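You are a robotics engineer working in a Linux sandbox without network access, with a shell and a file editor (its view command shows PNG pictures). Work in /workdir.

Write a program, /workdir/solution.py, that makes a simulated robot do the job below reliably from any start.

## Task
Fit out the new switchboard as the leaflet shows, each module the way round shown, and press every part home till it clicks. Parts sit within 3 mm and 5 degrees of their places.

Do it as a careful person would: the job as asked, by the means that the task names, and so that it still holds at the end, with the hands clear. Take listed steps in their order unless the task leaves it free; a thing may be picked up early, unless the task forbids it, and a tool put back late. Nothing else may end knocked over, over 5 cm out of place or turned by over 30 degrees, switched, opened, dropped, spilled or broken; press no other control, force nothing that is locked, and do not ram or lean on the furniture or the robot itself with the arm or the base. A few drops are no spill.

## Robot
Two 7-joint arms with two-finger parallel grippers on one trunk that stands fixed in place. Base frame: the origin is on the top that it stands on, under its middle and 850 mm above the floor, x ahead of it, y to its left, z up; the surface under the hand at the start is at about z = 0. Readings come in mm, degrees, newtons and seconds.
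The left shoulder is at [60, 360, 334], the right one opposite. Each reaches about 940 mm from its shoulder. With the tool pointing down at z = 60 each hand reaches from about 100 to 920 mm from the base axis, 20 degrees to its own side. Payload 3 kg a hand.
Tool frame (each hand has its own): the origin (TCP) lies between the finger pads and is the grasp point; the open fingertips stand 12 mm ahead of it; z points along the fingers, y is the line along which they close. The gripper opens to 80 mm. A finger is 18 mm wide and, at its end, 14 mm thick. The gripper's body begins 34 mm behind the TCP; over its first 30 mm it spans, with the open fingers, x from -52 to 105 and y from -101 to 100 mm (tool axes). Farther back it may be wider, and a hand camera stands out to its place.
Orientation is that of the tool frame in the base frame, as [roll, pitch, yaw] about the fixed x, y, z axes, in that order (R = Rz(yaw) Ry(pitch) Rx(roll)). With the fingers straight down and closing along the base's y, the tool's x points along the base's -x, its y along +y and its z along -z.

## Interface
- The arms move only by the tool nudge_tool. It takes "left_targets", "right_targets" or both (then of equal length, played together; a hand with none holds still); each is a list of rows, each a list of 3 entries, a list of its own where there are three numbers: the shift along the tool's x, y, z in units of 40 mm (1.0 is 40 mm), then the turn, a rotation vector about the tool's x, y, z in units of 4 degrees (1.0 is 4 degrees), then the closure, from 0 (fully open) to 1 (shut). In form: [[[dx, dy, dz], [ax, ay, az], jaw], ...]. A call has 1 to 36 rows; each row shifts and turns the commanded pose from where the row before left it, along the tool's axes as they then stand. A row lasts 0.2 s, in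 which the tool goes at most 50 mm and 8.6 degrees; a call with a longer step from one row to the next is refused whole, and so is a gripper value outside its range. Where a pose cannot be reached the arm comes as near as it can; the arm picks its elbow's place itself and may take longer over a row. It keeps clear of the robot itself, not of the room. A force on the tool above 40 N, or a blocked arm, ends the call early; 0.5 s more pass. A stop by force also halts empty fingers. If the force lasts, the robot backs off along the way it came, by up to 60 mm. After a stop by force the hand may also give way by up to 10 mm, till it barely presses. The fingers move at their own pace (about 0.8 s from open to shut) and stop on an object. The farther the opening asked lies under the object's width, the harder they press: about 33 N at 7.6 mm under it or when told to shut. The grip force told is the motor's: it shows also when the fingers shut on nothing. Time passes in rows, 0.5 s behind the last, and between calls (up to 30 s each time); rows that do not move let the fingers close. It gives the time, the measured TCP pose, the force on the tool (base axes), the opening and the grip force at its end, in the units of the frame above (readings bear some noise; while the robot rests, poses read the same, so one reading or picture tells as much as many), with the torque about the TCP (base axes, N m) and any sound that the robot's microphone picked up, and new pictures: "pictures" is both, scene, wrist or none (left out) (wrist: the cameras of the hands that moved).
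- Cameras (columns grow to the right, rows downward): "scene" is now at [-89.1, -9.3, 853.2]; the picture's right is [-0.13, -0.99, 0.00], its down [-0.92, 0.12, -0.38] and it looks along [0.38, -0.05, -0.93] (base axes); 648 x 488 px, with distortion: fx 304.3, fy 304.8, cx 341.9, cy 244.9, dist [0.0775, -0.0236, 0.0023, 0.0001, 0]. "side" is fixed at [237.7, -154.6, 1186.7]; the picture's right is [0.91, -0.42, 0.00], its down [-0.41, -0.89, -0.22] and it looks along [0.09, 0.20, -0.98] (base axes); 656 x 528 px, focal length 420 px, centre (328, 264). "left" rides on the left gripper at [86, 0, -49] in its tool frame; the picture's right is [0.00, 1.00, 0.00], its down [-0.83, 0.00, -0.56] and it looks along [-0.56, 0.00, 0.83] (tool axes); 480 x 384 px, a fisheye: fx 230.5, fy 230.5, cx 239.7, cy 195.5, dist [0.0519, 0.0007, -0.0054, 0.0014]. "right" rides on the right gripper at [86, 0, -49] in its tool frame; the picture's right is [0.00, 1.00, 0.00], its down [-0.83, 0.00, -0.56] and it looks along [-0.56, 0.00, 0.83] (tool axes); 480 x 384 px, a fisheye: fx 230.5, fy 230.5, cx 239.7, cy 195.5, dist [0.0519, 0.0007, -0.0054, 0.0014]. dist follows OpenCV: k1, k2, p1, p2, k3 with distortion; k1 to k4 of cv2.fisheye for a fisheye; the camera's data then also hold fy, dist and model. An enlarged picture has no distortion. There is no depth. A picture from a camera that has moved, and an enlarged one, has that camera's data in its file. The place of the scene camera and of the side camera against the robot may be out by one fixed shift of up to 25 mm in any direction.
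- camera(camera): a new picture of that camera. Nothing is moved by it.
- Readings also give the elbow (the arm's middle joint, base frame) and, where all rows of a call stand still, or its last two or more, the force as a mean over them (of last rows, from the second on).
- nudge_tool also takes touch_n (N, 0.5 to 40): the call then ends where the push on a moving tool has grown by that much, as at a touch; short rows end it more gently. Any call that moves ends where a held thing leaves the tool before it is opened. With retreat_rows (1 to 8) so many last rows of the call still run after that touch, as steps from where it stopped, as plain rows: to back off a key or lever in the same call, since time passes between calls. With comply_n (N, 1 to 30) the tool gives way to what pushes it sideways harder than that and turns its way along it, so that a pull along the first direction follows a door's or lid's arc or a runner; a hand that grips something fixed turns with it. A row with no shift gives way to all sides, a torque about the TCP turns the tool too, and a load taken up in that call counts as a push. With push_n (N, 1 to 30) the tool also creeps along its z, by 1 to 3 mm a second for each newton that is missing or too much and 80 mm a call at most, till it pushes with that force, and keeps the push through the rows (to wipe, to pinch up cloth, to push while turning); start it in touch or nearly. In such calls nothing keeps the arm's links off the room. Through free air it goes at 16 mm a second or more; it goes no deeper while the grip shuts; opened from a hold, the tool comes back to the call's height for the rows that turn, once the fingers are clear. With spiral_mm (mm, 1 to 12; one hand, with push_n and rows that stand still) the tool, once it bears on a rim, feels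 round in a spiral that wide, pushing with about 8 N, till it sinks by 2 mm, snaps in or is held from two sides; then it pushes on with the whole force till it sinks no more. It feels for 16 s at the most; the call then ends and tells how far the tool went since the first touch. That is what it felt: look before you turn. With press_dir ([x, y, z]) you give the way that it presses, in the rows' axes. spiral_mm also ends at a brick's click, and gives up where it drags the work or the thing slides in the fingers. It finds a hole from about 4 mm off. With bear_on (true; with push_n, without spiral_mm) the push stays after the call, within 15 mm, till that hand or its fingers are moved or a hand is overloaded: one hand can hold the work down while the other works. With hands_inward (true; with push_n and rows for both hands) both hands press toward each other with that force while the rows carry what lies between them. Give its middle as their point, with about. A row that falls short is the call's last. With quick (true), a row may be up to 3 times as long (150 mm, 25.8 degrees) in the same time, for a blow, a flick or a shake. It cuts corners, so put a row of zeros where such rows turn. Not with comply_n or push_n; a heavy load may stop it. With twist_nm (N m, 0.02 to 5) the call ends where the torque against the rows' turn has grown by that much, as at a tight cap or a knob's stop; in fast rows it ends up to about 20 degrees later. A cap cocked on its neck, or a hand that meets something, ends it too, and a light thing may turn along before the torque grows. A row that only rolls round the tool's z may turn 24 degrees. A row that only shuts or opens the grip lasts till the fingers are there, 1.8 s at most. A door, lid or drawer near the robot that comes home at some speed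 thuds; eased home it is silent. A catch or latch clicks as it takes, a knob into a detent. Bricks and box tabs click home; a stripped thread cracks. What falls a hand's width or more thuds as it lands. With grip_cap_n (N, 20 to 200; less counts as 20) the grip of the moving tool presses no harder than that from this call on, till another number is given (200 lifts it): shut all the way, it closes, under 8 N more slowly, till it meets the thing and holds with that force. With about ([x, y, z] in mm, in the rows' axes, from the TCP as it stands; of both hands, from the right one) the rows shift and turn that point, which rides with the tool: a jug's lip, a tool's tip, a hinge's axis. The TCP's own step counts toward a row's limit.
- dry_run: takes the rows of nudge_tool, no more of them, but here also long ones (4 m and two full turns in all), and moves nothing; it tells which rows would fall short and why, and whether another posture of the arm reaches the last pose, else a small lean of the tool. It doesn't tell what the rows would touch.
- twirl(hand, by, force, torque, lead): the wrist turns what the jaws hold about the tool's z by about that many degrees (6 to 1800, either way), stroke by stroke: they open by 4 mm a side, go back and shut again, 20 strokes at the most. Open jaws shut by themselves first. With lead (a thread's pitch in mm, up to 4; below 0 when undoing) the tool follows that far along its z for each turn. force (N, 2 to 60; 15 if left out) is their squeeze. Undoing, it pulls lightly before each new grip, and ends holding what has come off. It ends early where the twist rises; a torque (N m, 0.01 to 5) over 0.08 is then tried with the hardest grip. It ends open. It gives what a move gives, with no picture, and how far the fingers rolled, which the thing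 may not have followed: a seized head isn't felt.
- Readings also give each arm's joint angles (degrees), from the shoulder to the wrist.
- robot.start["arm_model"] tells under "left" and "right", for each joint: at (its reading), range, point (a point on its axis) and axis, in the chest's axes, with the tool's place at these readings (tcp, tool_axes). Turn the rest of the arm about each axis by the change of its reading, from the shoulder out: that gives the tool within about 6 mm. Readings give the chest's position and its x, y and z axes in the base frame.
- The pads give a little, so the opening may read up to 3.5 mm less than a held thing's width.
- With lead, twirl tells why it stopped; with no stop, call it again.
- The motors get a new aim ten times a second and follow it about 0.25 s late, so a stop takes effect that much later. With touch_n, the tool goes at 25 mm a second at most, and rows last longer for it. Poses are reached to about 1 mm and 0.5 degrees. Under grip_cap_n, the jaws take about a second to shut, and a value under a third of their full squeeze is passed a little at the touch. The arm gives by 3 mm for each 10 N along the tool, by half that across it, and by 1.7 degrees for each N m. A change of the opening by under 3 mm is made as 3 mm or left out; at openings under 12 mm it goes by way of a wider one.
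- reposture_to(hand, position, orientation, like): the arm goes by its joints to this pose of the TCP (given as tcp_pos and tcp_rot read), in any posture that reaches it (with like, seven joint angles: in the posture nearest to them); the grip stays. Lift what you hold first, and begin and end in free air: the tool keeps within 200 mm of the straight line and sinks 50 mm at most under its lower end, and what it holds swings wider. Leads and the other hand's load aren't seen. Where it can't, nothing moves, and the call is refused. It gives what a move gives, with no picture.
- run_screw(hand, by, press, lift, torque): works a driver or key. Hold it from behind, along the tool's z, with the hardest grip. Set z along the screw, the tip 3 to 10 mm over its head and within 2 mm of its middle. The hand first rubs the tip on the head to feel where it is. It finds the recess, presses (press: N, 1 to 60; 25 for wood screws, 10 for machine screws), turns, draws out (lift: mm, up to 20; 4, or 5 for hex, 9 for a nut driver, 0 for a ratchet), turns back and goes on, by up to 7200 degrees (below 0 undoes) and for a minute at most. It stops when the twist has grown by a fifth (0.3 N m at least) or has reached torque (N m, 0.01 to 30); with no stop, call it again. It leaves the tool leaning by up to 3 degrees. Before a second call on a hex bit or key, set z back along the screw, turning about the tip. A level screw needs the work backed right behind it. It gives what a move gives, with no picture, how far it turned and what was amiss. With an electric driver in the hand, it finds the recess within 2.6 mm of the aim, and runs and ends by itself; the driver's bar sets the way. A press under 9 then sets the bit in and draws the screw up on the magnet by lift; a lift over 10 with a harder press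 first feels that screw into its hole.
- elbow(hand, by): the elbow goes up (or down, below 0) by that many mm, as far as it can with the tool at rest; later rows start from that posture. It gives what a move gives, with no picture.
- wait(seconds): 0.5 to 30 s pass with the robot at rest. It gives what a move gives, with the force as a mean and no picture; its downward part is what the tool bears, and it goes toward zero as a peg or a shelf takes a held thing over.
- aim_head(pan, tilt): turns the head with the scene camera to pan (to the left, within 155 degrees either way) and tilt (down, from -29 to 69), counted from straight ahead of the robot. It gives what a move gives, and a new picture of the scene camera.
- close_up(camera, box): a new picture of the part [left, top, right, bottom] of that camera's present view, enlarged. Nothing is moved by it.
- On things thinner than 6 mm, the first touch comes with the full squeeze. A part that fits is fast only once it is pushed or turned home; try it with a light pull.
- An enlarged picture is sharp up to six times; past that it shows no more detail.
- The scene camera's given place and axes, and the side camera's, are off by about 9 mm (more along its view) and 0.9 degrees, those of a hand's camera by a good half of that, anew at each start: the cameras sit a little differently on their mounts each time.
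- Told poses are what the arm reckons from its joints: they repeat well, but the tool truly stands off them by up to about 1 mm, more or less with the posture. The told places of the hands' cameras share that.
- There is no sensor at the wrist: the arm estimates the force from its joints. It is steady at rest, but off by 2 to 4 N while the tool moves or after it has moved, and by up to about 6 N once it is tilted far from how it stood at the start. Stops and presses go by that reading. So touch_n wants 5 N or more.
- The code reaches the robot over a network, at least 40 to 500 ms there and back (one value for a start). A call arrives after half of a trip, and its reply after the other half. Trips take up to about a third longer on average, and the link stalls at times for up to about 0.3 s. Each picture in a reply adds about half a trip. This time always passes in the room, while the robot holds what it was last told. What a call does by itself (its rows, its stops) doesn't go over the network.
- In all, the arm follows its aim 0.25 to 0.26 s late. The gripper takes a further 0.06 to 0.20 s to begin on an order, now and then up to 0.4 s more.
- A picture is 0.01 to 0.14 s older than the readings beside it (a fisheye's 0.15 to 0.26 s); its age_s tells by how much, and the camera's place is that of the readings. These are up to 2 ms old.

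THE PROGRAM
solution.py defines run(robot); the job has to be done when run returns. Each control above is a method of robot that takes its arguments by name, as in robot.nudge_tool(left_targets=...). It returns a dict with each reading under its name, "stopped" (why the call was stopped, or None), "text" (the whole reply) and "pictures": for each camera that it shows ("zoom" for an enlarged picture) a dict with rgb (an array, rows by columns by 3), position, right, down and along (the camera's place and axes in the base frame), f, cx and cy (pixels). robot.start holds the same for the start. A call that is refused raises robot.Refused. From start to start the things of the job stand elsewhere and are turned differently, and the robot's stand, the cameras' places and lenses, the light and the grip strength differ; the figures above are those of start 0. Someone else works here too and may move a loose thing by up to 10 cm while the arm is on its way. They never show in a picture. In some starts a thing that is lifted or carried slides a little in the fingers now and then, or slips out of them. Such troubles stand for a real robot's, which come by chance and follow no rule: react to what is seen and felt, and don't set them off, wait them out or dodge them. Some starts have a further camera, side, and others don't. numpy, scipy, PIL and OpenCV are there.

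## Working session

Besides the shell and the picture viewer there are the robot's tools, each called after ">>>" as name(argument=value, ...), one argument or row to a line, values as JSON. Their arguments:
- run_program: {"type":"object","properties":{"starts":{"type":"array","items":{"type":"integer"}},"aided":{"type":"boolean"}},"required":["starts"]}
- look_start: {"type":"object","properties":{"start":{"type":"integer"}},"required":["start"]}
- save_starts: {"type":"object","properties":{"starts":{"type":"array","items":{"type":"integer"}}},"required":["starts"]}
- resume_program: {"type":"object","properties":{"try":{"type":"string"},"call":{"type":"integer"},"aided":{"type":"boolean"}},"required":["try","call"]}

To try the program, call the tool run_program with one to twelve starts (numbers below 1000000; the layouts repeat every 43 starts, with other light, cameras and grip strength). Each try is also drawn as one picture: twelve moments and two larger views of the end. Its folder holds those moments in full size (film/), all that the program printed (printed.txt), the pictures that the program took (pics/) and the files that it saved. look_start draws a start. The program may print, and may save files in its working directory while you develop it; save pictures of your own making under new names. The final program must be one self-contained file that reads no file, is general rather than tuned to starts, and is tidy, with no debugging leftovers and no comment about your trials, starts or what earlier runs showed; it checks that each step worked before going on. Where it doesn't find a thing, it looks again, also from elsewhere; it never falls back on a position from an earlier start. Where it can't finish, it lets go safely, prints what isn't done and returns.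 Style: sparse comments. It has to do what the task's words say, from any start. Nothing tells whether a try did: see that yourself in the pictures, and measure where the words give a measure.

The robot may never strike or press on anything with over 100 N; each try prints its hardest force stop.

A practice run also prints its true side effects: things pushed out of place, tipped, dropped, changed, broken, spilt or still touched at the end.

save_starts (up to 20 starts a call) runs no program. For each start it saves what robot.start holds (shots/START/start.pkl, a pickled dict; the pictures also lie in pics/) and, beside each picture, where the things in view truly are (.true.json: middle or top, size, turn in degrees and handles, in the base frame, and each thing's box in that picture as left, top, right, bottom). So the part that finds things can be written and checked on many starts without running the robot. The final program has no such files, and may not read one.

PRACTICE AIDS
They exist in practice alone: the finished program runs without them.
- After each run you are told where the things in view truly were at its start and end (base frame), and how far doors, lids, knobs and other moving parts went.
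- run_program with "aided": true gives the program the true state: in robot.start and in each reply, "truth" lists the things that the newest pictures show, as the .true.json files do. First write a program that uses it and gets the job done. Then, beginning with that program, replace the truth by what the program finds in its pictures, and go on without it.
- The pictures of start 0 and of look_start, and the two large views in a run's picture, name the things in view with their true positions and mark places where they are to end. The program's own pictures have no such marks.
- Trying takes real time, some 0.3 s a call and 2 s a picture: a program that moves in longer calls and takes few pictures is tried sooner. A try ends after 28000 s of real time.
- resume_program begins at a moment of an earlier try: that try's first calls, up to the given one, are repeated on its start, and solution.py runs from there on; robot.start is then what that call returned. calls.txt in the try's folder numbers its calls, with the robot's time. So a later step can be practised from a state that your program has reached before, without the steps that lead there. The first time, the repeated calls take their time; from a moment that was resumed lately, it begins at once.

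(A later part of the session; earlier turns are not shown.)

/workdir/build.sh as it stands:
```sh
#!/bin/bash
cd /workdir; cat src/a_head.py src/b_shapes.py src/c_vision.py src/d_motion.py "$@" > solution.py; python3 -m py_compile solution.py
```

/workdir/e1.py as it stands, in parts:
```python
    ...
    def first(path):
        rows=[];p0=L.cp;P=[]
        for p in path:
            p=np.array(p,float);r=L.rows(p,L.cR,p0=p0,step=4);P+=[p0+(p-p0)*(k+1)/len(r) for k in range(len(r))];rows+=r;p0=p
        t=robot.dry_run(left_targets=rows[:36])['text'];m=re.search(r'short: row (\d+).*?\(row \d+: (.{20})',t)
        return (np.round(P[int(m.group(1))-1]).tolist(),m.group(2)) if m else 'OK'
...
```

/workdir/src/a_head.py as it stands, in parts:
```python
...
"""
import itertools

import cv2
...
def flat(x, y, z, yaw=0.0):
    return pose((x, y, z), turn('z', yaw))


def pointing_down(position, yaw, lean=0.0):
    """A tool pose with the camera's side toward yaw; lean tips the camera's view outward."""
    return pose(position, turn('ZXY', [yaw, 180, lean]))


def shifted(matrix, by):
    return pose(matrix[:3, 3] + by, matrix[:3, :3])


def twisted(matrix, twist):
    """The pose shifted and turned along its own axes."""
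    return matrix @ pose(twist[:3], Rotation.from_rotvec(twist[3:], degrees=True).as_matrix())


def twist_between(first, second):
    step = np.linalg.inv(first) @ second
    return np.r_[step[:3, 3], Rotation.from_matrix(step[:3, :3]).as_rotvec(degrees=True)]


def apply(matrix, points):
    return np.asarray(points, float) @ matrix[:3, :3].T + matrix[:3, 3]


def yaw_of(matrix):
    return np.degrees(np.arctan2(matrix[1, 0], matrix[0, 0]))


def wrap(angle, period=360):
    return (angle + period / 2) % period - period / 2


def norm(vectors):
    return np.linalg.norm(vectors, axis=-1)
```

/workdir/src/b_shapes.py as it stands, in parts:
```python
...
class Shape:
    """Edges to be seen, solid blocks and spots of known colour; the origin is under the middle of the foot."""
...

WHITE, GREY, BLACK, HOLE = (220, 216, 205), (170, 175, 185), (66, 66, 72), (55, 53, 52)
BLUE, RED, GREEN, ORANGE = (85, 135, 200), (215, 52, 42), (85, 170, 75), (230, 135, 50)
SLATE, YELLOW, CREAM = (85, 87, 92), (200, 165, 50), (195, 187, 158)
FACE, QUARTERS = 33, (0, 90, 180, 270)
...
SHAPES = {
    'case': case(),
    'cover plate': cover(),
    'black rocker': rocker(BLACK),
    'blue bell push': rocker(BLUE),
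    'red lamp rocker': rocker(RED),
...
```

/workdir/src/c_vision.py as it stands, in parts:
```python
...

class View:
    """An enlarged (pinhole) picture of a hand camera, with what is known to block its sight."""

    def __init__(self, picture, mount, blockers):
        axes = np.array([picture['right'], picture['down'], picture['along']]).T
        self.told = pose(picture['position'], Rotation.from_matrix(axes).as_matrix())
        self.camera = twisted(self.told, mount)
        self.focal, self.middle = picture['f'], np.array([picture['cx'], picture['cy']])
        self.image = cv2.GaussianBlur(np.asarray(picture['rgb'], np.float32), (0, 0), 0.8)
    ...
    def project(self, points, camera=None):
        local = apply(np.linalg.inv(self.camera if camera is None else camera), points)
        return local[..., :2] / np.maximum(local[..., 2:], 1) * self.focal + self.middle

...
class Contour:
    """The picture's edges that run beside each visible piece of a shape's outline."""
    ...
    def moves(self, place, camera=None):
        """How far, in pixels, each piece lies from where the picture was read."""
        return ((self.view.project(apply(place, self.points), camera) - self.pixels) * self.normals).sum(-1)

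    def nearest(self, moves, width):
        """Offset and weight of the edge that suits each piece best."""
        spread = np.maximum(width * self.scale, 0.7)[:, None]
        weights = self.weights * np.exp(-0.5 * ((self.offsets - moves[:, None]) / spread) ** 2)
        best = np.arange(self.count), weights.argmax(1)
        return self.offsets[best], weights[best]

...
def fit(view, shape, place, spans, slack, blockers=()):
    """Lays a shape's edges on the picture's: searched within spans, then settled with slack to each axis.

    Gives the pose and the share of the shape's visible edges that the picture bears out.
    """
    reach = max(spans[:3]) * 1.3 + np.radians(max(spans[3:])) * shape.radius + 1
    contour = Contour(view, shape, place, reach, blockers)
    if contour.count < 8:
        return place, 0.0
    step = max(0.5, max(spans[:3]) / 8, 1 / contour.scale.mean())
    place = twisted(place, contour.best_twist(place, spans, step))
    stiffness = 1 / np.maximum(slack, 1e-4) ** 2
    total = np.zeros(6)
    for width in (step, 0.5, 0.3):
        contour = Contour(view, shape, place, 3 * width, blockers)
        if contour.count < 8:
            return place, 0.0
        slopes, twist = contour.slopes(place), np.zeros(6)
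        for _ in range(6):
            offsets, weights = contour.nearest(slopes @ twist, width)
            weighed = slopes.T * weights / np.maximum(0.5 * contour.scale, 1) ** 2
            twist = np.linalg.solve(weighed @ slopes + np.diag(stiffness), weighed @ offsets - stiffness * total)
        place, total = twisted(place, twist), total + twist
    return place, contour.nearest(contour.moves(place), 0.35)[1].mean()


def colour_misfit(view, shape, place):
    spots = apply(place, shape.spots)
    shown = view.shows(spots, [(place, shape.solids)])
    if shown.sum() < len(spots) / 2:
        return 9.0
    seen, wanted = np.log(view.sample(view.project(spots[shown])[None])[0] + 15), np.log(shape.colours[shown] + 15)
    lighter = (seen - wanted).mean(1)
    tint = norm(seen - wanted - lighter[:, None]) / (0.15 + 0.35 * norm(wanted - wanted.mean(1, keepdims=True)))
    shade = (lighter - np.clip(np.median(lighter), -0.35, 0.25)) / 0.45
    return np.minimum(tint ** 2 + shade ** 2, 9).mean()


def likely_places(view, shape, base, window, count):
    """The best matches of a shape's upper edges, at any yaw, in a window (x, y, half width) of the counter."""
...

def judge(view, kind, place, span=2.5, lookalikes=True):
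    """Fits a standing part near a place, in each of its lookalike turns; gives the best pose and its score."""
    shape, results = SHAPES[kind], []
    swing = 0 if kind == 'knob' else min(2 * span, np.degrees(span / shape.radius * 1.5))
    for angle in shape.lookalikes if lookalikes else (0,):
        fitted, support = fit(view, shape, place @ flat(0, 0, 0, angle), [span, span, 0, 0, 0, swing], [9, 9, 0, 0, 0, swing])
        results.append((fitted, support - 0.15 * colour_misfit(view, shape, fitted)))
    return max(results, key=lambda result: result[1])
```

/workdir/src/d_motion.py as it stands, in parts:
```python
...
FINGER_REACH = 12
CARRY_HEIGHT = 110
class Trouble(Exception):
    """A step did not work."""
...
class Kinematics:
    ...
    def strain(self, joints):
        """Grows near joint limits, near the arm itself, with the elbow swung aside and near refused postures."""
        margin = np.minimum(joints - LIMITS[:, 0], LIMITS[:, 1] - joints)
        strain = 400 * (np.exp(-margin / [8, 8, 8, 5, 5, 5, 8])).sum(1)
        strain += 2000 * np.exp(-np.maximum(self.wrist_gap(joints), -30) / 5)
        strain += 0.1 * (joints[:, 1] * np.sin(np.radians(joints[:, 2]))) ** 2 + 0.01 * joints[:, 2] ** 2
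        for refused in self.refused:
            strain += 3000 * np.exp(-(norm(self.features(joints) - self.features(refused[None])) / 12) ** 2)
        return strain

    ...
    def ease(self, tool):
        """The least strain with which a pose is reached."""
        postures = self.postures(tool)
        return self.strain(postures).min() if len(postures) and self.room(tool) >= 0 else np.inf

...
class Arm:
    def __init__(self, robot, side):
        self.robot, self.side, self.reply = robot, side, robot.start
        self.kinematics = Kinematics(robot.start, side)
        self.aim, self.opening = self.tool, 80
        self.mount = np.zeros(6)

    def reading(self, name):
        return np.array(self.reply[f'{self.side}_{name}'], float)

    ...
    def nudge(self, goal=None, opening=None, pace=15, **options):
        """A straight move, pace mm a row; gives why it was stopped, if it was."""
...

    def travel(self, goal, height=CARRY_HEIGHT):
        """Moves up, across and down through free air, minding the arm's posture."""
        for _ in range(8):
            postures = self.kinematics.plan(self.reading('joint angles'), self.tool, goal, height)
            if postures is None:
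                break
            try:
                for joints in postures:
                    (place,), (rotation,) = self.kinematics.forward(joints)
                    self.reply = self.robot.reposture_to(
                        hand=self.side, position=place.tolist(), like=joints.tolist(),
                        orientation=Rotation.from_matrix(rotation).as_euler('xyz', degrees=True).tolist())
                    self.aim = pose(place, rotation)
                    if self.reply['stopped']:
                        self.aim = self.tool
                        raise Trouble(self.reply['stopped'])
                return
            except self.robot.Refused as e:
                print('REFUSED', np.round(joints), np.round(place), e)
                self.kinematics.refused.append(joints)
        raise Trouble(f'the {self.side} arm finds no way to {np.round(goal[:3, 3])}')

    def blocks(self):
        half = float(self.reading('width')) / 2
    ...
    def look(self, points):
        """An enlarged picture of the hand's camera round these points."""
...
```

```bash
cd /workdir && python3 - <<'EOF'
s=open('src/c_vision.py').read()
s=s.replace('''    Gives the pose and the share of the shape's visible edges that the picture bears out.
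''','''    Gives the pose and, for each visible piece of edge, how well the picture bears it out (0 to 1).
''').replace("return place, 0.0","return place, np.zeros(1)").replace("contour.nearest(contour.moves(place), 0.35)[1].mean()","contour.nearest(contour.moves(place), 0.45)[1] ** 2")
s=s.replace('''    return np.minimum(tint ** 2 + shade ** 2, 9).mean()
''','''    misfit = np.minimum(tint ** 2 + np.minimum(shade ** 2, 4), 9)
    return max(misfit[(wanted == colour).all(1)].mean() for colour in wanted)
''')
s=s[:s.index('def judge(')]+'''@dataclass(eq=False)
class Sighting:
    kind: str
    place: np.ndarray
    support: float
    evidence: float


def judge(view, kind, place, span):
    """Fits a standing part near a place, in the likeliest of its lookalike turns."""
    shape, sightings = SHAPES[kind], []
    swing = 0 if kind == 'knob' else np.degrees(span / shape.radius * 2)
    for angle in shape.lookalikes:
        fitted, borne = fit(view, shape, place @ flat(0, 0, 0, angle), [span, span, 0, 0, 0, swing], [9, 9, 0, 0, 0, swing])
        misfit = colour_misfit(view, shape, fitted)
        sightings.append(Sighting(kind, fitted, borne.mean() - 0.06 * misfit, (borne - 0.4).sum() - 4 * misfit))
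    return max(sightings, key=lambda sighting: sighting.evidence)


def recognise(view, kinds, window):
    """The parts of these kinds that stand in a window of the counter."""
    sightings, kept = [], []
    for kind in kinds:
        shape, base = SHAPES[kind], flat(0, 0, RESTING_HEIGHT.get(kind, TRAY_FLOOR))
        wide = shape.radius > 70
        sightings += [judge(view, kind, place, 4 if wide else 2.5)
                      for place in likely_places(view, shape, base, window, 2 if wide else 7)]
    for sighting in sorted(sightings, key=lambda sighting: -sighting.evidence):
        if sighting.support > FAIR and all(apart(sighting.place, other.place) > 20 for other in kept):
            kept.append(sighting)
    return kept

'''
s=s.replace("class View:","FAIR = 0.33\n\n\nclass View:").replace("vision\n\nFAIR","vision\n\nFAIR")
open('src/c_vision.py','w').write(s)
s=open('src/a_head.py').read()
s=s.replace("import itertools\n","from dataclasses import dataclass\n")+'''
def apart(first, second):
    return norm(first[:2, 3] - second[:2, 3])

'''
open('src/a_head.py','w').write(s)
s=open('src/b_shapes.py').read()
s=s.replace("(195, 187, 158)","(180, 168, 145)").replace("WHITE, GREY, BLACK, HOLE = (220, 216, 205), (170, 175, 185), (66, 66, 72), (55, 53, 52)","WHITE, GREY, BLACK, HOLE = (210, 208, 206), (178, 183, 196), (70, 71, 76), (52, 51, 51)").replace("(85, 135, 200), (215, 52, 42), (85, 170, 75), (230, 135, 50)","(96, 138, 195), (198, 58, 45), (90, 166, 82), (222, 133, 58)").replace("(85, 87, 92), (200, 165, 50)","(93, 92, 96), (205, 175, 63)")
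s+='''TRAY_FLOOR = 4
RESTING_HEIGHT = {'case': 0, 'cover plate': 16}
SMALL_PARTS = [kind for kind in SHAPES if kind not in RESTING_HEIGHT]


def assembly(parts):
    """The case with the parts that sit in it, as one shape."""
    parts = [('case', np.eye(4)), *parts]
    return Shape(np.vstack([apply(place, SHAPES[kind].edges) for kind, place in parts]),
                 np.vstack([apply(place, SHAPES[kind].blocks) for kind, place in parts]), [])

'''
open('src/b_shapes.py','w').write(s)
s=open('src/d_motion.py').read()
s=s.replace('''                    if self.reply['stopped']:
                        self.aim = self.tool
                        raise Trouble(self.reply['stopped'])
                return
''','''                    if self.reply['stopped']:
                        self.aim = self.tool
                        if 'blocked' not in self.reply['stopped']:
                            raise Trouble(self.reply['stopped'])
                        print('BLOCKED', np.round(joints), np.round(place), self.reply['stopped'])
                        self.kinematics.refused.append(joints)
                        break
                else:
                    return
''').replace("def travel(self, goal, height=CARRY_HEIGHT)","def travel(self, goal, height=CARRY_HEIGHT)")
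s=s.replace("strain += 3000 * np.exp(","strain += 30000 * np.exp(")
s=s.replace("        self.mount = np.zeros(6)\n","        self.mount, self.calibrated = np.zeros(6), False\n        self.held = None\n")
open('src/d_motion.py','w').write(s)
EOF
cat > src/e_job.py <<'EOF'

# ---------------------------------------------------------------- the job

# The leaflet's steps; places are in the case's frame, whose y points to the yellow arrow.
SUNK = 12.5
STEPS = [(kind, flat(*place)) for kind, place in (
    ('black rocker', (-56.25, 32, SUNK)), ('black rocker', (-33.75, 32, SUNK)),
    ('blue bell push', (-11.25, 32, SUNK)), ('blank module', (11.25, 32, SUNK)),
    ('fan regulator', (45, 32, SUNK)),
    ('white outlet', (-45, -32, SUNK)), ('black rocker', (-11.25, -32, SUNK)),
    ('red lamp rocker', (11.25, -32, SUNK)), ('grey outlet', (45, -32, SUNK)),
    ('cover plate', (0, 0, 36)),
    ('knob', (45, 32, 47)),
    ('green cap', (-45, -32, 35.3)), ('orange cap', (45, -32, 35.3)))]


@dataclass
class Grip:
    """Where a part is taken: its width there, the TCP's height over its foot, the tool's yaws against it."""
    width: float
    height: float
    yaws: tuple


NARROW, WIDE, TAB = Grip(21.7, 37, (90, 270)), Grip(44, 37, QUARTERS), Grip(13.8, 26, (90, 270))
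GRIPS = {'black rocker': NARROW, 'blue bell push': NARROW, 'red lamp rocker': NARROW, 'blank module': NARROW,
         'fan regulator': WIDE, 'white outlet': WIDE, 'grey outlet': WIDE, 'green cap': TAB, 'orange cap': TAB,
         'knob': Grip(25, 18, tuple(range(0, 360, 30))), 'cover plate': Grip(18, 15, (0, 180))}
PARKING = {'left': pointing_down((380, 500, 380), 180), 'right': pointing_down((280, -620, 400), 135)}
WINDOWS = {'case': [(265, -50, 130), (265, -230, 130), (265, 130, 130)],
           'cover plate': [(300, -385, 130), (300, -540, 130), (300, -230, 130)],
           'small': [(305, y, 100) for y in (150, 300, 450, 0, 580, -150)]}


def square(x, y, half, z):
    return np.array([(x + a * half, y + b * half, z) for a in (-1, 1) for b in (-1, 1)])


def corners(kind, place):
    blocks = SHAPES[kind].blocks
    return apply(place, np.stack(np.meshgrid(*np.c_[blocks[:, 0].min(0), blocks[:, 1].max(0)]), -1).reshape(-1, 3))


def upright(place):
    return flat(*place[:3, 3], yaw_of(place))


class Job:
    def __init__(self, robot):
        self.robot = robot
        self.arms = {side: Arm(robot, side) for side in ('left', 'right')}
        self.arm = None
        self.seen, self.fitted = [], []
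        self.case = None

    def use(self, side):
        """Only one arm at a time is out over the work."""
        if self.arm is not self.arms[side]:
            other = self.arms['right' if side == 'left' else 'left']
            other.travel(PARKING[other.side])
            self.arm = self.arms[side]
            if not self.arm.calibrated:
                self.calibrate()

    # ---- finding things

    def note(self, view, kinds, window):
        """Brings what is known of a window of the counter up to date."""
        found = [sighting for sighting in recognise(view, kinds, window)
                 if not any(apart(sighting.place, self.case @ seat) < 20 for _, seat in self.fitted)]
        self.seen = found + [old for old in self.seen if not (
            old.kind in kinds and np.abs(old.place[:2, 3] - window[:2]).max() < window[2] - 8
            or any(apart(old.place, new.place) < 20 for new in found))]
        return found

    def survey(self, kinds, window, yaw=0):
        x, y, half = window
        self.arm.travel(pointing_down((max(x + 40, 345), y, 220), yaw))
        return self.note(self.arm.look(square(x, y, half + (25 if half < 120 else 60), 30)), kinds, window)

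    def find_case(self):
        for yaw in (0, 40, -40):
            for window in WINDOWS['case']:
                found = self.survey(['case'], window, yaw)
                if found:
                    self.case = found[0].place
                    return
        raise Trouble('the case is nowhere to be seen')

    def calibrate(self):
        """Finds how the hand's camera sits on its mount, from views of the case from three sides."""
        arm, board = self.arm, assembly(self.fitted)
        for attempt in range(4):
            if self.case is None or attempt:
                self.find_case()
            views = []
            for yaw, back, z in ((90, 10, 150), (0, 30, 125), (-90, 20, 110)):
                yaw += yaw_of(self.case) + 25 * attempt
                arm.travel(pointing_down(apply(flat(*self.case[:2, 3], z, yaw), (-back, 0, 0)), yaw))
                view = arm.look(corners('case', self.case))
                place, _ = fit(view, board, self.case, [16, 16, 0, 0, 0, 2], [99, 99, 0, 0, 0, 9])
                place, _ = fit(view, board, place, [4, 4, 8, 0, 0, 1], [99, 99, 9, 2, 2, 9])
                place, borne = fit(view, board, place, [1, 1, 1, 0, 0, 0], [99, 99, 9, 2, 2, 9])
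                views.append((view.told, np.linalg.inv(view.camera) @ place, borne.mean()))

            def misfit(values):
                case = flat(*values[6:8], 0, values[8])
                return np.concatenate([*(twist_between(case, twisted(told, values[:6]) @ seen) * [1, 1, 1, 2, 2, 2]
                                         for told, seen, _ in views), values[:6] * [0.1, 0.1, 0.1, 1, 1, 1]])

            result = least_squares(misfit, np.r_[arm.mount, self.case[:2, 3], yaw_of(self.case)])
            log('calib', result.x, [round(v[2], 2) for v in views], np.abs(result.fun[:-6]).max())
            if np.abs(result.fun[:-6]).max() < 1.5 and min(support for _, _, support in views) > FAIR:
                arm.mount, arm.calibrated = result.x[:6], True
                self.case = flat(*result.x[6:8], 0, result.x[8])
                return
        raise Trouble(f'the {arm.side} camera cannot be calibrated')

    def finger_room(self, part, tool):
        """The free space beside the fingers when they lie against the part."""
        room, back = 30, np.linalg.inv(tool)
        for other in self.seen:
            if apart(other.place, part.place) > 20 and other.kind in SMALL_PARTS:
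                x, y, z = apply(back @ other.place, SHAPES[other.kind].edges.reshape(-1, 3)).T
                beside = (z < FINGER_REACH + 2) & (np.abs(x) < 11)
                room = min([room, *(np.abs(y[beside]) - GRIPS[part.kind].width / 2 - 14)])
        return room

    def choose_grip(self, part, seat):
        """The tool pose that takes the part most easily, and its cost."""
        grip, kinematics, options = GRIPS[part.kind], self.arm.kinematics, []
        for yaw in grip.yaws:
            for slide in (0, 10, -10, 20, -20, 30, -30, 40, -40, 50, -50) if part.kind == 'cover plate' else (0,):
                hold = pointing_down((slide, 0, grip.height), yaw)
                tool = part.place @ hold
                cost = (kinematics.ease(tool) + kinematics.ease(shifted(tool, (0, 0, 28)))
                        + kinematics.ease(self.case @ seat @ hold) + 100 * abs(slide)
                        + 100 * max(0, 8 - self.finger_room(part, tool)) ** 2
                        + 0.3 * abs(wrap(yaw_of(tool) - yaw_of(self.arm.aim))))
                options.append((cost, tool))
        return min(options, key=lambda option: option[0])

    def approach(self, kind, seat):
        """Brings the hand over a part of this kind, as a fresh close look shows it; gives the part and the grip."""
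        kinds = SMALL_PARTS if kind in SMALL_PARTS else [kind]
        searches = [(window, yaw) for yaw in (0, 40, -40) for window in WINDOWS.get(kind, WINDOWS['small'])]
        for _ in range(len(searches) + 8):
            options = [(*self.choose_grip(part, seat), part) for part in self.seen if part.kind == kind]
            options = [option for option in options if option[0] < np.inf]
            if not options:
                if not searches:
                    break
                self.survey(kinds, *searches.pop(0))
                continue
            _, tool, part = min(options, key=lambda option: option[0])
            hover = shifted(tool, (0, 0, (70 if kind in SMALL_PARTS else 75) - tool[2, 3]))
            self.arm.travel(hover)
            x, y = part.place[:2, 3]
            view = self.arm.look(square(x, y, 50, 25) if kind in SMALL_PARTS else corners(kind, part.place))
            for part in self.note(view, kinds, (x, y, 42)):
                if part.kind == kind:
                    cost, tool = self.choose_grip(part, seat)
                    log('close', kind, part.place[:3, 3], round(yaw_of(part.place), 1), 'sup %.2f ev %.0f cost %.0f' % (part.support, part.evidence, cost))
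                    if cost < np.inf and apart(tool, hover) < 8 and abs(wrap(yaw_of(tool) - yaw_of(hover))) < 15:
                        return part, tool
        raise Trouble(f'no {kind} is to be seen within reach')

    # ---- handling

    def lower(self, goal, gap, **options):
        """Goes down to the goal, making up for the arm's lag from gap mm above it; ends at a touch."""
        arm = self.arm
        above = shifted(goal, (0, 0, gap))
        if arm.nudge(above, pace=5, touch_n=9):
            return 'early'
        lag = (arm.tool[:3, 3] - above[:3, 3]) * [1, 1, 0]
        stopped = arm.nudge(shifted(goal, -lag), pace=2, touch_n=9)
        log('lower lag', lag[:2], 'end', arm.tool[:3, 3] - goal[:3, 3], arm.reading('wrist_force'), stopped and stopped[:40], heard(arm.reply))
        return stopped

    def pick(self, kind, seat):
        arm, grip = self.arm, GRIPS[kind]
        part, tool = self.approach(kind, seat)
        hover = shifted(tool, (0, 0, arm.aim[2, 3] - tool[2, 3]))
        arm.nudge(hover, opening=grip.width + np.clip(self.finger_room(part, tool), 4, 12))
        arm.nudge()
        if self.lower(tool, SHAPES[kind].top + FINGER_REACH + 3 - grip.height) and arm.tool[2, 3] > tool[2, 3] + 2:
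            arm.nudge(hover)
            raise Trouble(f'the fingers met something beside the {kind}')
        arm.nudge(opening=0)
        log('gripped', arm.reading('width'), arm.reading('gripper_force'))
        if not -3.5 < arm.reading('width') - grip.width < 1.5:
            arm.nudge(opening=grip.width + 6)
            arm.nudge(hover)
            raise Trouble(f'the {kind} is not between the fingers')
        self.seen.remove(part)
        arm.held = kind, np.linalg.inv(arm.tool) @ part.place
        arm.nudge(hover, pace=6)

    def sight_seat(self, kind, seat):
        """From above the seat: where the held part hangs, and where the seat is."""
        arm, shape = self.arm, SHAPES[kind]
        held = arm.tool @ arm.held[1]
        view = arm.look(np.vstack([corners(kind, held), square(*(self.case @ seat)[:2, 3], 50, 36)]))
        held, borne = fit(view, shape, held, [2.5, 2.5, 2.5, 0, 0, 0], [2, 2, 1, 0.5, 0.5, 0 if kind == 'knob' else 1])
        log('held', twist_between(arm.tool @ arm.held[1], held), round(borne.mean(), 2))
        if borne.mean() < FAIR:
            raise Trouble(f'the {kind} is not where it was held')
        arm.held = kind, np.linalg.inv(arm.tool) @ held
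        case, borne = fit(view, assembly(self.fitted), self.case, [3, 3, 0, 0, 0, 1], [3, 3, 0, 0, 0, 1], [(held, shape.solids)])
        log('case', twist_between(self.case, case)[[0, 1, 5]], round(borne.mean(), 2))
        show(view, [(shape, held), (assembly(self.fitted), case)])
        if borne.mean() < FAIR:
            raise Trouble('the case is not where it was')
        self.case = case

    def place(self, kind, seat):
        arm = self.arm
        lift = max(SHAPES[other].top + place[2, 3] for other, place in [('case', np.eye(4)), *self.fitted]) + 5 - seat[2, 3]

        def goal(above):
            return shifted(self.case @ seat, (0, 0, above)) @ np.linalg.inv(arm.held[1])

        arm.travel(pointing_down(goal(lift)[:3, 3], yaw_of(goal(lift))), 150 if kind == 'cover plate' else CARRY_HEIGHT)
        for _ in range(3):
            self.sight_seat(kind, seat)
            off = apart(goal(lift), arm.tool)
            arm.nudge(goal(lift))
            if off < 2:
                break
        entry = {'cover plate': 16, 'knob': 10, 'green cap': 13, 'orange cap': 13}.get(kind, 26)
        depth = max(0, 50.5 + FINGER_REACH - goal(0)[2, 3]) if entry > 13 else -1
        self.lower(goal(depth), entry - depth)
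        log('depth', arm.tool[2, 3] - goal(0)[2, 3])
        show(arm.look(square(*(self.case @ seat)[:2, 3], 40, 45)), [])
        arm.nudge(opening=GRIPS[kind].width + 7)
        log('released', heard(arm.reply))
        arm.held = None
        arm.nudge(shifted(arm.aim, (0, 0, 25)), pace=6)

    def inspect(self, kind, seat):
        arm, shape = self.arm, SHAPES[kind]
        view = arm.look(np.vstack([corners(kind, self.case @ seat), square(*(self.case @ seat)[:2, 3], 45, 40)]))
        board = assembly(self.fitted)
        place, borne = fit(view, shape, self.case @ seat @ flat(0, 0, 4), [2, 2, 8, 0, 0, 0], [1, 1, 5, 1, 1, 0 if kind == 'knob' else 1], [(self.case, board.solids)])
        self.case, _ = fit(view, board, self.case, [3, 3, 0, 0, 0, 1], [3, 3, 0, 0, 0, 1], [(place, shape.solids)])
        log('inspect', twist_between(self.case @ seat, place), round(borne.mean(), 2))
        show(view, [(shape, place)])

    def press(self, kind, seat):
        arm, grip = self.arm, GRIPS[kind]
        top = FACE if grip is WIDE else SHAPES[kind].top
        spot = self.case @ seat @ flat(4 if grip is NARROW else 0, 0, top + FINGER_REACH)
        yaw = yaw_of(arm.aim)
        if kind == 'cover plate':
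            yaw = min((yaw_of(spot) + 90, yaw_of(spot) - 90), key=lambda yaw: arm.kinematics.ease(pointing_down(spot[:3, 3], yaw)))
            arm.travel(pointing_down(spot[:3, 3] + (0, 0, 25), yaw))
        home = pointing_down(spot[:3, 3], yaw)
        hover = shifted(home, (0, 0, 22))
        arm.nudge(hover, opening=14 if grip is WIDE else 0)
        arm.nudge()
        rest = arm.reading('wrist_force')[2]
        self.lower(shifted(home, (0, 0, -2)), 16)
        for _ in range(14):
            force = arm.reading('wrist_force')[2] - rest
            log('  press', round(arm.tool[2, 3] - home[2, 3], 1), round(force, 1), heard(arm.reply))
            if heard(arm.reply) or force > 31:
                break
            arm.nudge(shifted(arm.aim, (0, 0, -1.5)))
        arm.nudge(shifted(hover, (0, 0, 5)), pace=8)
        arm.nudge(opening=80)

    def run(self):
        self.use('left')
        for window in WINDOWS['small'][:3]:
            self.survey(SMALL_PARTS, window)
        log([(s.kind, s.place[:2, 3].round().tolist(), round(yaw_of(s.place)), round(s.support, 2)) for s in self.seen])
        for kind, seat in STEPS:
            log('=====', kind, self.arm.reply['time'])
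            self.use('right' if kind == 'cover plate' else 'left')
            self.pick(kind, seat)
            self.place(kind, seat)
            self.inspect(kind, seat)
            self.press(kind, seat)
            self.inspect(kind, seat)
            self.fitted.append((kind, seat))
        self.arm.travel(PARKING[self.arm.side])


def heard(reply):
    return [line for line in reply['text'].split('\n') if 'heard' in line]


def run(robot):
    Job(robot).run()
EOF
cat > dbg.py <<'EOF'

import pickle, traceback, builtins
np.set_printoptions(precision=2,suppress=True,linewidth=200,legacy='1.25')
_View=View.__init__
_n=[0]
_log=open('log.txt','w')
def log(*a): builtins.print(*a,file=_log,flush=True)
def print(*a): log(*a)
def _init(self,picture,mount,blockers):
    _View(self,picture,mount,blockers);_n[0]+=1;self.n=_n[0]
    p=dict(picture);p.update(mount=mount.copy(),blockers=blockers);self.picture=p
    pickle.dump(p,open('v%03d.pkl'%self.n,'wb'));log('[v%03d]'%self.n)
    cv2.imwrite('v%03d.png'%self.n,np.asarray(p['rgb'])[:,:,::-1])
View.__init__=_init
def show(v,items):
    im=np.asarray(v.picture['rgb'])[:,:,::-1].copy()
    for shape,T in items:
        c=Contour(v,shape,T,1,[(T2,s2.solids) for s2,T2 in items if s2 is not shape])
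        if not c.count: continue
        w=c.nearest(c.moves(T),.45)[1]**2
        for e,wi in zip(v.project(apply(T,shape.edges[c.shown])),w):
            m=e.mean(0);e=m+(e-m)*.5
            cv2.line(im,tuple((e[0]*16).astype(int)),tuple((e[1]*16).astype(int)),(0,255,0) if wi>.4 else (255,0,255),1,cv2.LINE_AA,4)
    cv2.imwrite('v%03d.png'%v.n,im)
_run=run
def run(robot):
    try: _run(robot)
    except Exception as e:
        log(traceback.format_exc());builtins.print('EXC',repr(e))
EOF
./build.sh src/e_job.py dbg.py
```

```text
(no output)
```

>>> run_program(
  starts=[9,3],
)

```text
start 9: the program ran to its end; ended at 163 s after 106 calls; force stops 0; side effects: none; picture: runs/014_start9/film.png
truly, at the start (base frame, mm): switchboard case middle [291.0, -50.0, 18.0], turned 111.0 degrees; black rocker middle [242.0, 337.0, 23.0], turned -94.0 degrees; black rocker middle [247.0, 416.0, 23.0], turned -94.0 degrees; blue bell push middle [233.0, 217.0, 23.0], turned -94.0 degrees; blank module middle [239.0, 297.0, 21.0], turned -94.0 degrees; fan regulator middle [314.0, 311.0, 25.0], turned -94.0 degrees; white outlet module middle [308.0, 231.0, 21.0], turned -94.0 degrees; black rocker middle [236.0, 257.0, 23.0], turned -94.0 degrees; red lamp rocker middle [244.0, 376.0, 23.0], turned -94.0 degrees; grey outlet module middle [311.0, 387.0, 21.0], turned -112.0 degrees; black fan knob middle [380.0, 306.0, 12.0], turned -94.0 degrees; green safety cap middle [386.0, 386.0, 17.0], turned -94.0 degrees; cover plate middle [291.0, -358.0, 20.0], turned -90.0 degrees; orange safety cap middle [374.0, 226.0, 17.0], turned -94.0 degrees; ceiling light switch middle [638.0, 374.0, 265.0], turned to 7.0 degrees (shut -7.0, open 7.0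); sink light switch middle [638.0, 350.0, 268.0], turned to -7.0 degrees (shut -7.0, open 7.0)
truly, at the end (base frame, mm): switchboard case middle [291.0, -50.0, 18.0], turned 111.0 degrees; black rocker middle [242.0, 337.0, 23.0], turned -94.0 degrees; black rocker middle [247.0, 416.0, 23.0], turned -94.0 degrees; blue bell push middle [233.0, 217.0, 23.0], turned -94.0 degrees; blank module middle [239.0, 297.0, 21.0], turned -94.0 degrees; fan regulator middle [314.0, 311.0, 25.0], turned -94.0 degrees; white outlet module middle [308.0, 231.0, 21.0], turned -94.0 degrees; black rocker middle [280.0, -114.0, 31.0], turned 111.0 degrees; red lamp rocker middle [244.0, 376.0, 23.0], turned -94.0 degrees; grey outlet module middle [311.0, 387.0, 21.0], turned -112.0 degrees; black fan knob middle [380.0, 306.0, 12.0], turned -94.0 degrees; green safety cap middle [386.0, 386.0, 17.0], turned -94.0 degrees; cover plate middle [291.0, -358.0, 20.0], turned -90.0 degrees; orange safety cap middle [374.0, 226.0, 17.0], turned -94.0 degrees; brown tray middle [306.0, 312.0, 6.0], turned -94.0 degrees; milk powder jar middle [543.0, 424.0, 47.0], turned -87.0 degrees
truly, parts that move: ceiling light switch turns from -7 (shut) to 7 (open) degrees: 7 at the start, 7 to 7 on the way, 7 at the end; sink light switch turns from -7 (shut) to 7 (open) degrees: -7 at the start, -7 to -7 on the way, -7 at the end; right socket switch turns from -7 (shut) to 7 (open) degrees: -7 at the start, -7 to -7 on the way, -7 at the end; left socket switch turns from -7 (shut) to 7 (open) degrees: -7 at the start, -7 to -7 on the way, -7 at the end; kettle lid turns from 0 (shut) to 80 (open) degrees: -0 at the start, -0 to -0 on the way, -0 at the end
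EXC Trouble('the left arm finds no way to [247. 416.  70.]')

start 3: the program ran to its end; ended at 422 s after 313 calls; force stops 0; side effects: none; picture: runs/014_start3/film.png
truly, at the start (base frame, mm): switchboard case middle [260.0, 10.0, 18.0], turned 20.0 degrees; black rocker middle [239.0, 335.0, 23.0], turned -90.0 degrees; black rocker middle [239.0, 415.0, 23.0], turned -90.0 degrees; blue bell push middle [239.0, 215.0, 23.0], turned -90.0 degrees; blank module middle [239.0, 295.0, 21.0], turned -90.0 degrees; fan regulator middle [313.0, 315.0, 25.0], turned -90.0 degrees; white outlet module middle [313.0, 235.0, 21.0], turned -90.0 degrees; black rocker middle [239.0, 255.0, 23.0], turned -90.0 degrees; red lamp rocker middle [239.0, 375.0, 23.0], turned -90.0 degrees; grey outlet module middle [313.0, 395.0, 21.0], turned -90.0 degrees; black fan knob middle [379.0, 315.0, 12.0], turned -90.0 degrees; green safety cap middle [379.0, 395.0, 17.0], turned -90.0 degrees; cover plate middle [289.0, -334.0, 20.0], turned -80.0 degrees; orange safety cap middle [379.0, 235.0, 17.0], turned -90.0 degrees; switchboard leaflet middle [549.0, -33.0, 133.0], turned -90.0 degrees; ceiling light switch middle [638.0, 374.0, 265.0], turned to 7.0 degrees (shut -7.0, open 7.0)
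truly, at the end (base frame, mm): switchboard case middle [260.0, 11.0, 18.0], turned 20.0 degrees; black rocker middle [239.0, 335.0, 23.0], turned -90.0 degrees; black rocker middle [196.0, 22.0, 31.0], turned 20.0 degrees; blue bell push middle [239.0, 38.0, 32.0], turned 20.0 degrees; blank module middle [260.0, 46.0, 29.0], turned -160.0 degrees; fan regulator middle [291.0, 57.0, 33.0], turned 20.0 degrees; white outlet module middle [229.0, -34.0, 29.0], turned 21.0 degrees; black rocker middle [217.0, 30.0, 31.0], turned 20.0 degrees; red lamp rocker middle [239.0, 375.0, 23.0], turned -90.0 degrees; grey outlet module middle [313.0, 395.0, 21.0], turned -90.0 degrees; black fan knob middle [379.0, 315.0, 12.0], turned -90.0 degrees; green safety cap middle [379.0, 395.0, 17.0], turned -90.0 degrees; cover plate middle [289.0, -334.0, 20.0], turned -80.0 degrees; orange safety cap middle [379.0, 235.0, 17.0], turned -90.0 degrees; brown tray middle [305.0, 315.0, 6.0], turned -90.0 degrees; kettle lid middle [465.0, -732.0, 185.0], turned to -0.0 degrees (shut 0.0, open 80.0)
truly, parts that move: ceiling light switch turns from -7 (shut) to 7 (open) degrees: 7 at the start, 7 to 7 on the way, 7 at the end; sink light switch turns from -7 (shut) to 7 (open) degrees: -7 at the start, -7 to -7 on the way, -7 at the end; right socket switch turns from -7 (shut) to 7 (open) degrees: -7 at the start, -7 to -7 on the way, -7 at the end; kettle lid turns from 0 (shut) to 80 (open) degrees: -0 at the start, -0 to -0 on the way, -0 at the end
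EXC Trouble('the fingers met something beside the black rocker')
```

```bash
cd /workdir && ls && cat runs/014_start3/log.txt | tail -60 && echo ------- && cat runs/014_start9/log.txt | tail -40
```

```text
__pycache__
ba.py
ba2.py
ba3.py
build.sh
cal0.py
dbg.py
dev.py
e1.py
e2.py
e3.py
geo0.py
k1.npy
kin.py
lib0.py
mont.py
mounts.pk
pics
runs
shots
solution.py
src
start0
t2.py
t3.py
t4.py
t5.py
t6.py
t_plan.py
truth.py
v
vis0.py
case [-0.23 -0.49 -0.12] 0.73
lower lag [-0.14  0.48] end [ 0.16 -0.02  0.5 ] [0.5 1.9 1.8] None []
depth 12.966668429633806
[v032]
released []
[v033]
inspect [-0.23  0.17  1.28  0.18  0.06  0.1 ] 0.85
lower lag [ 0.22 -0.24] end [ 0.42 -0.04  2.8 ] [0.7 0.8 1.4] stopped in row 9 (left hand): the force  []
  press 0.8 1.4 []
  press 0.7 6.2 []
  press 0.6 8.8 []
  press 0.6 11.5 []
  press 0.6 16.8 []
  press -0.2 17.3 ['heard: snap']
[v034]
inspect [-0.05 -0.01 -0.16  0.14 -0.44 -0.01] 0.89
===== white outlet 351.7
[v035]
close white outlet [312.18 235.84   4.  ] -90.3 sup 0.86 ev 48 cost 112
lower lag [0.22 0.16] end [0.22 0.26 0.1 ] [-1.   0.5  1.5] None []
gripped 43.4 35.8
[v036]
held [-0.09  1.34  1.01 -0.02  0.09 -0.15] 0.81
case [ 0.85 -0.62  0.05] 0.71
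[v037]
held [-0.21 -0.33 -0.06  0.    0.02 -0.04] 0.82
case [-0.02 -0.01  0.04] 0.72
lower lag [ 0.44 -0.3 ] end [0.04 0.6  0.  ] [-0.8  1.9  1.7] None []
depth 13.843105718166811
[v038]
released []
[v039]
inspect [-0.07 -0.32  1.29 -0.08 -0.    0.39] 0.97
lower lag [0.27 0.59] end [ 0.17 -1.01  3.1 ] [ 0.9  2.3 -0.3] stopped in row 9 (left hand): the force  []
  press 1.1 -0.6 []
  press 0.9 4.3 []
  press 0.9 7.7 []
  press 0.8 9.9 []
  press 0.7 15.4 []
  press 0.7 18.1 []
  press -0.3 21.4 ['heard: snap']
[v040]
inspect [-0.03  0.08  0.22 -0.04  0.08  0.3 ] 0.97
===== black rocker 403.9
[v041]
close black rocker [237.97 335.45   4.  ] -90.3 sup 0.87 ev 47 cost 1554
Traceback (most recent call last):
  File "solution.py", line 1026, in run
    try: _run(robot)
         ~~~~^^^^^^^
  File "solution.py", line 999, in run
    Job(robot).run()
    ~~~~~~~~~~~~~~^^
  File "solution.py", line 985, in run
    self.pick(kind, seat)
    ~~~~~~~~~^^^^^^^^^^^^
  File "solution.py", line 893, in pick
    raise Trouble(f'the fingers met something beside the {kind}')
<run_path>.Trouble: the fingers met something beside the black rocker

-------
  press 6.6 15.0 []
  press 5.2 16.3 []
  press 2.2 11.2 []
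  press 1.4 13.9 []
  press 1.3 18.2 []
  press 1.3 21.0 []
  press 1.2 25.8 []
  press 1.1 27.1 []
  press -0.1 31.2 ['heard: snap']
[v012]
inspect [-0.23  0.43 -0.06 -0.18 -0.09  0.3 ] 0.92
===== black rocker 128.6
REFUSED [ -53.    9.   49.  164.  146.  -12. -156.] [247. 416.  70.] it found no way there; nothing moved
REFUSED [ -69.   11.   69.  167.  129.  -13. -134.] [247. 416.  70.] it found no way there; nothing moved
REFUSED [ -52.    6.   42.  162.  163.  -14. -178.] [247. 416.  81.] it found no way there; nothing moved
REFUSED [ -81.   16.   84.  172.  111.  -17. -114.] [247. 416.  70.] it found no way there; nothing moved
REFUSED [ 119.  -10. -121.  165.  138.  -13. -146.] [247. 416.  70.] it found no way there; nothing moved
REFUSED [  94.  -14.  -94.  168.  126.  -18. -132.] [247. 416.  81.] it found no way there; nothing moved
REFUSED [ 119.   -7. -127.  162.  157.  -14. -170.] [247. 416.  81.] it found no way there; nothing moved
REFUSED [  97.  -18.  -95.  173.  107.  -19. -110.] [247. 416.  70.] it found no way there; nothing moved
Traceback (most recent call last):
  File "solution.py", line 1026, in run
    try: _run(robot)
         ~~~~^^^^^^^
  File "solution.py", line 999, in run
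    Job(robot).run()
    ~~~~~~~~~~~~~~^^
  File "solution.py", line 985, in run
    self.pick(kind, seat)
    ~~~~~~~~~^^^^^^^^^^^^
  File "solution.py", line 887, in pick
    part, tool = self.approach(kind, seat)
                 ~~~~~~~~~~~~~^^^^^^^^^^^^
  File "solution.py", line 861, in approach
    self.arm.travel(hover)
    ~~~~~~~~~~~~~~~^^^^^^^
  File "solution.py", line 676, in travel
    raise Trouble(f'the {self.side} arm finds no way to {np.round(goal[:3, 3])}')
<run_path>.Trouble: the left arm finds no way to [247. 416.  70.]
```

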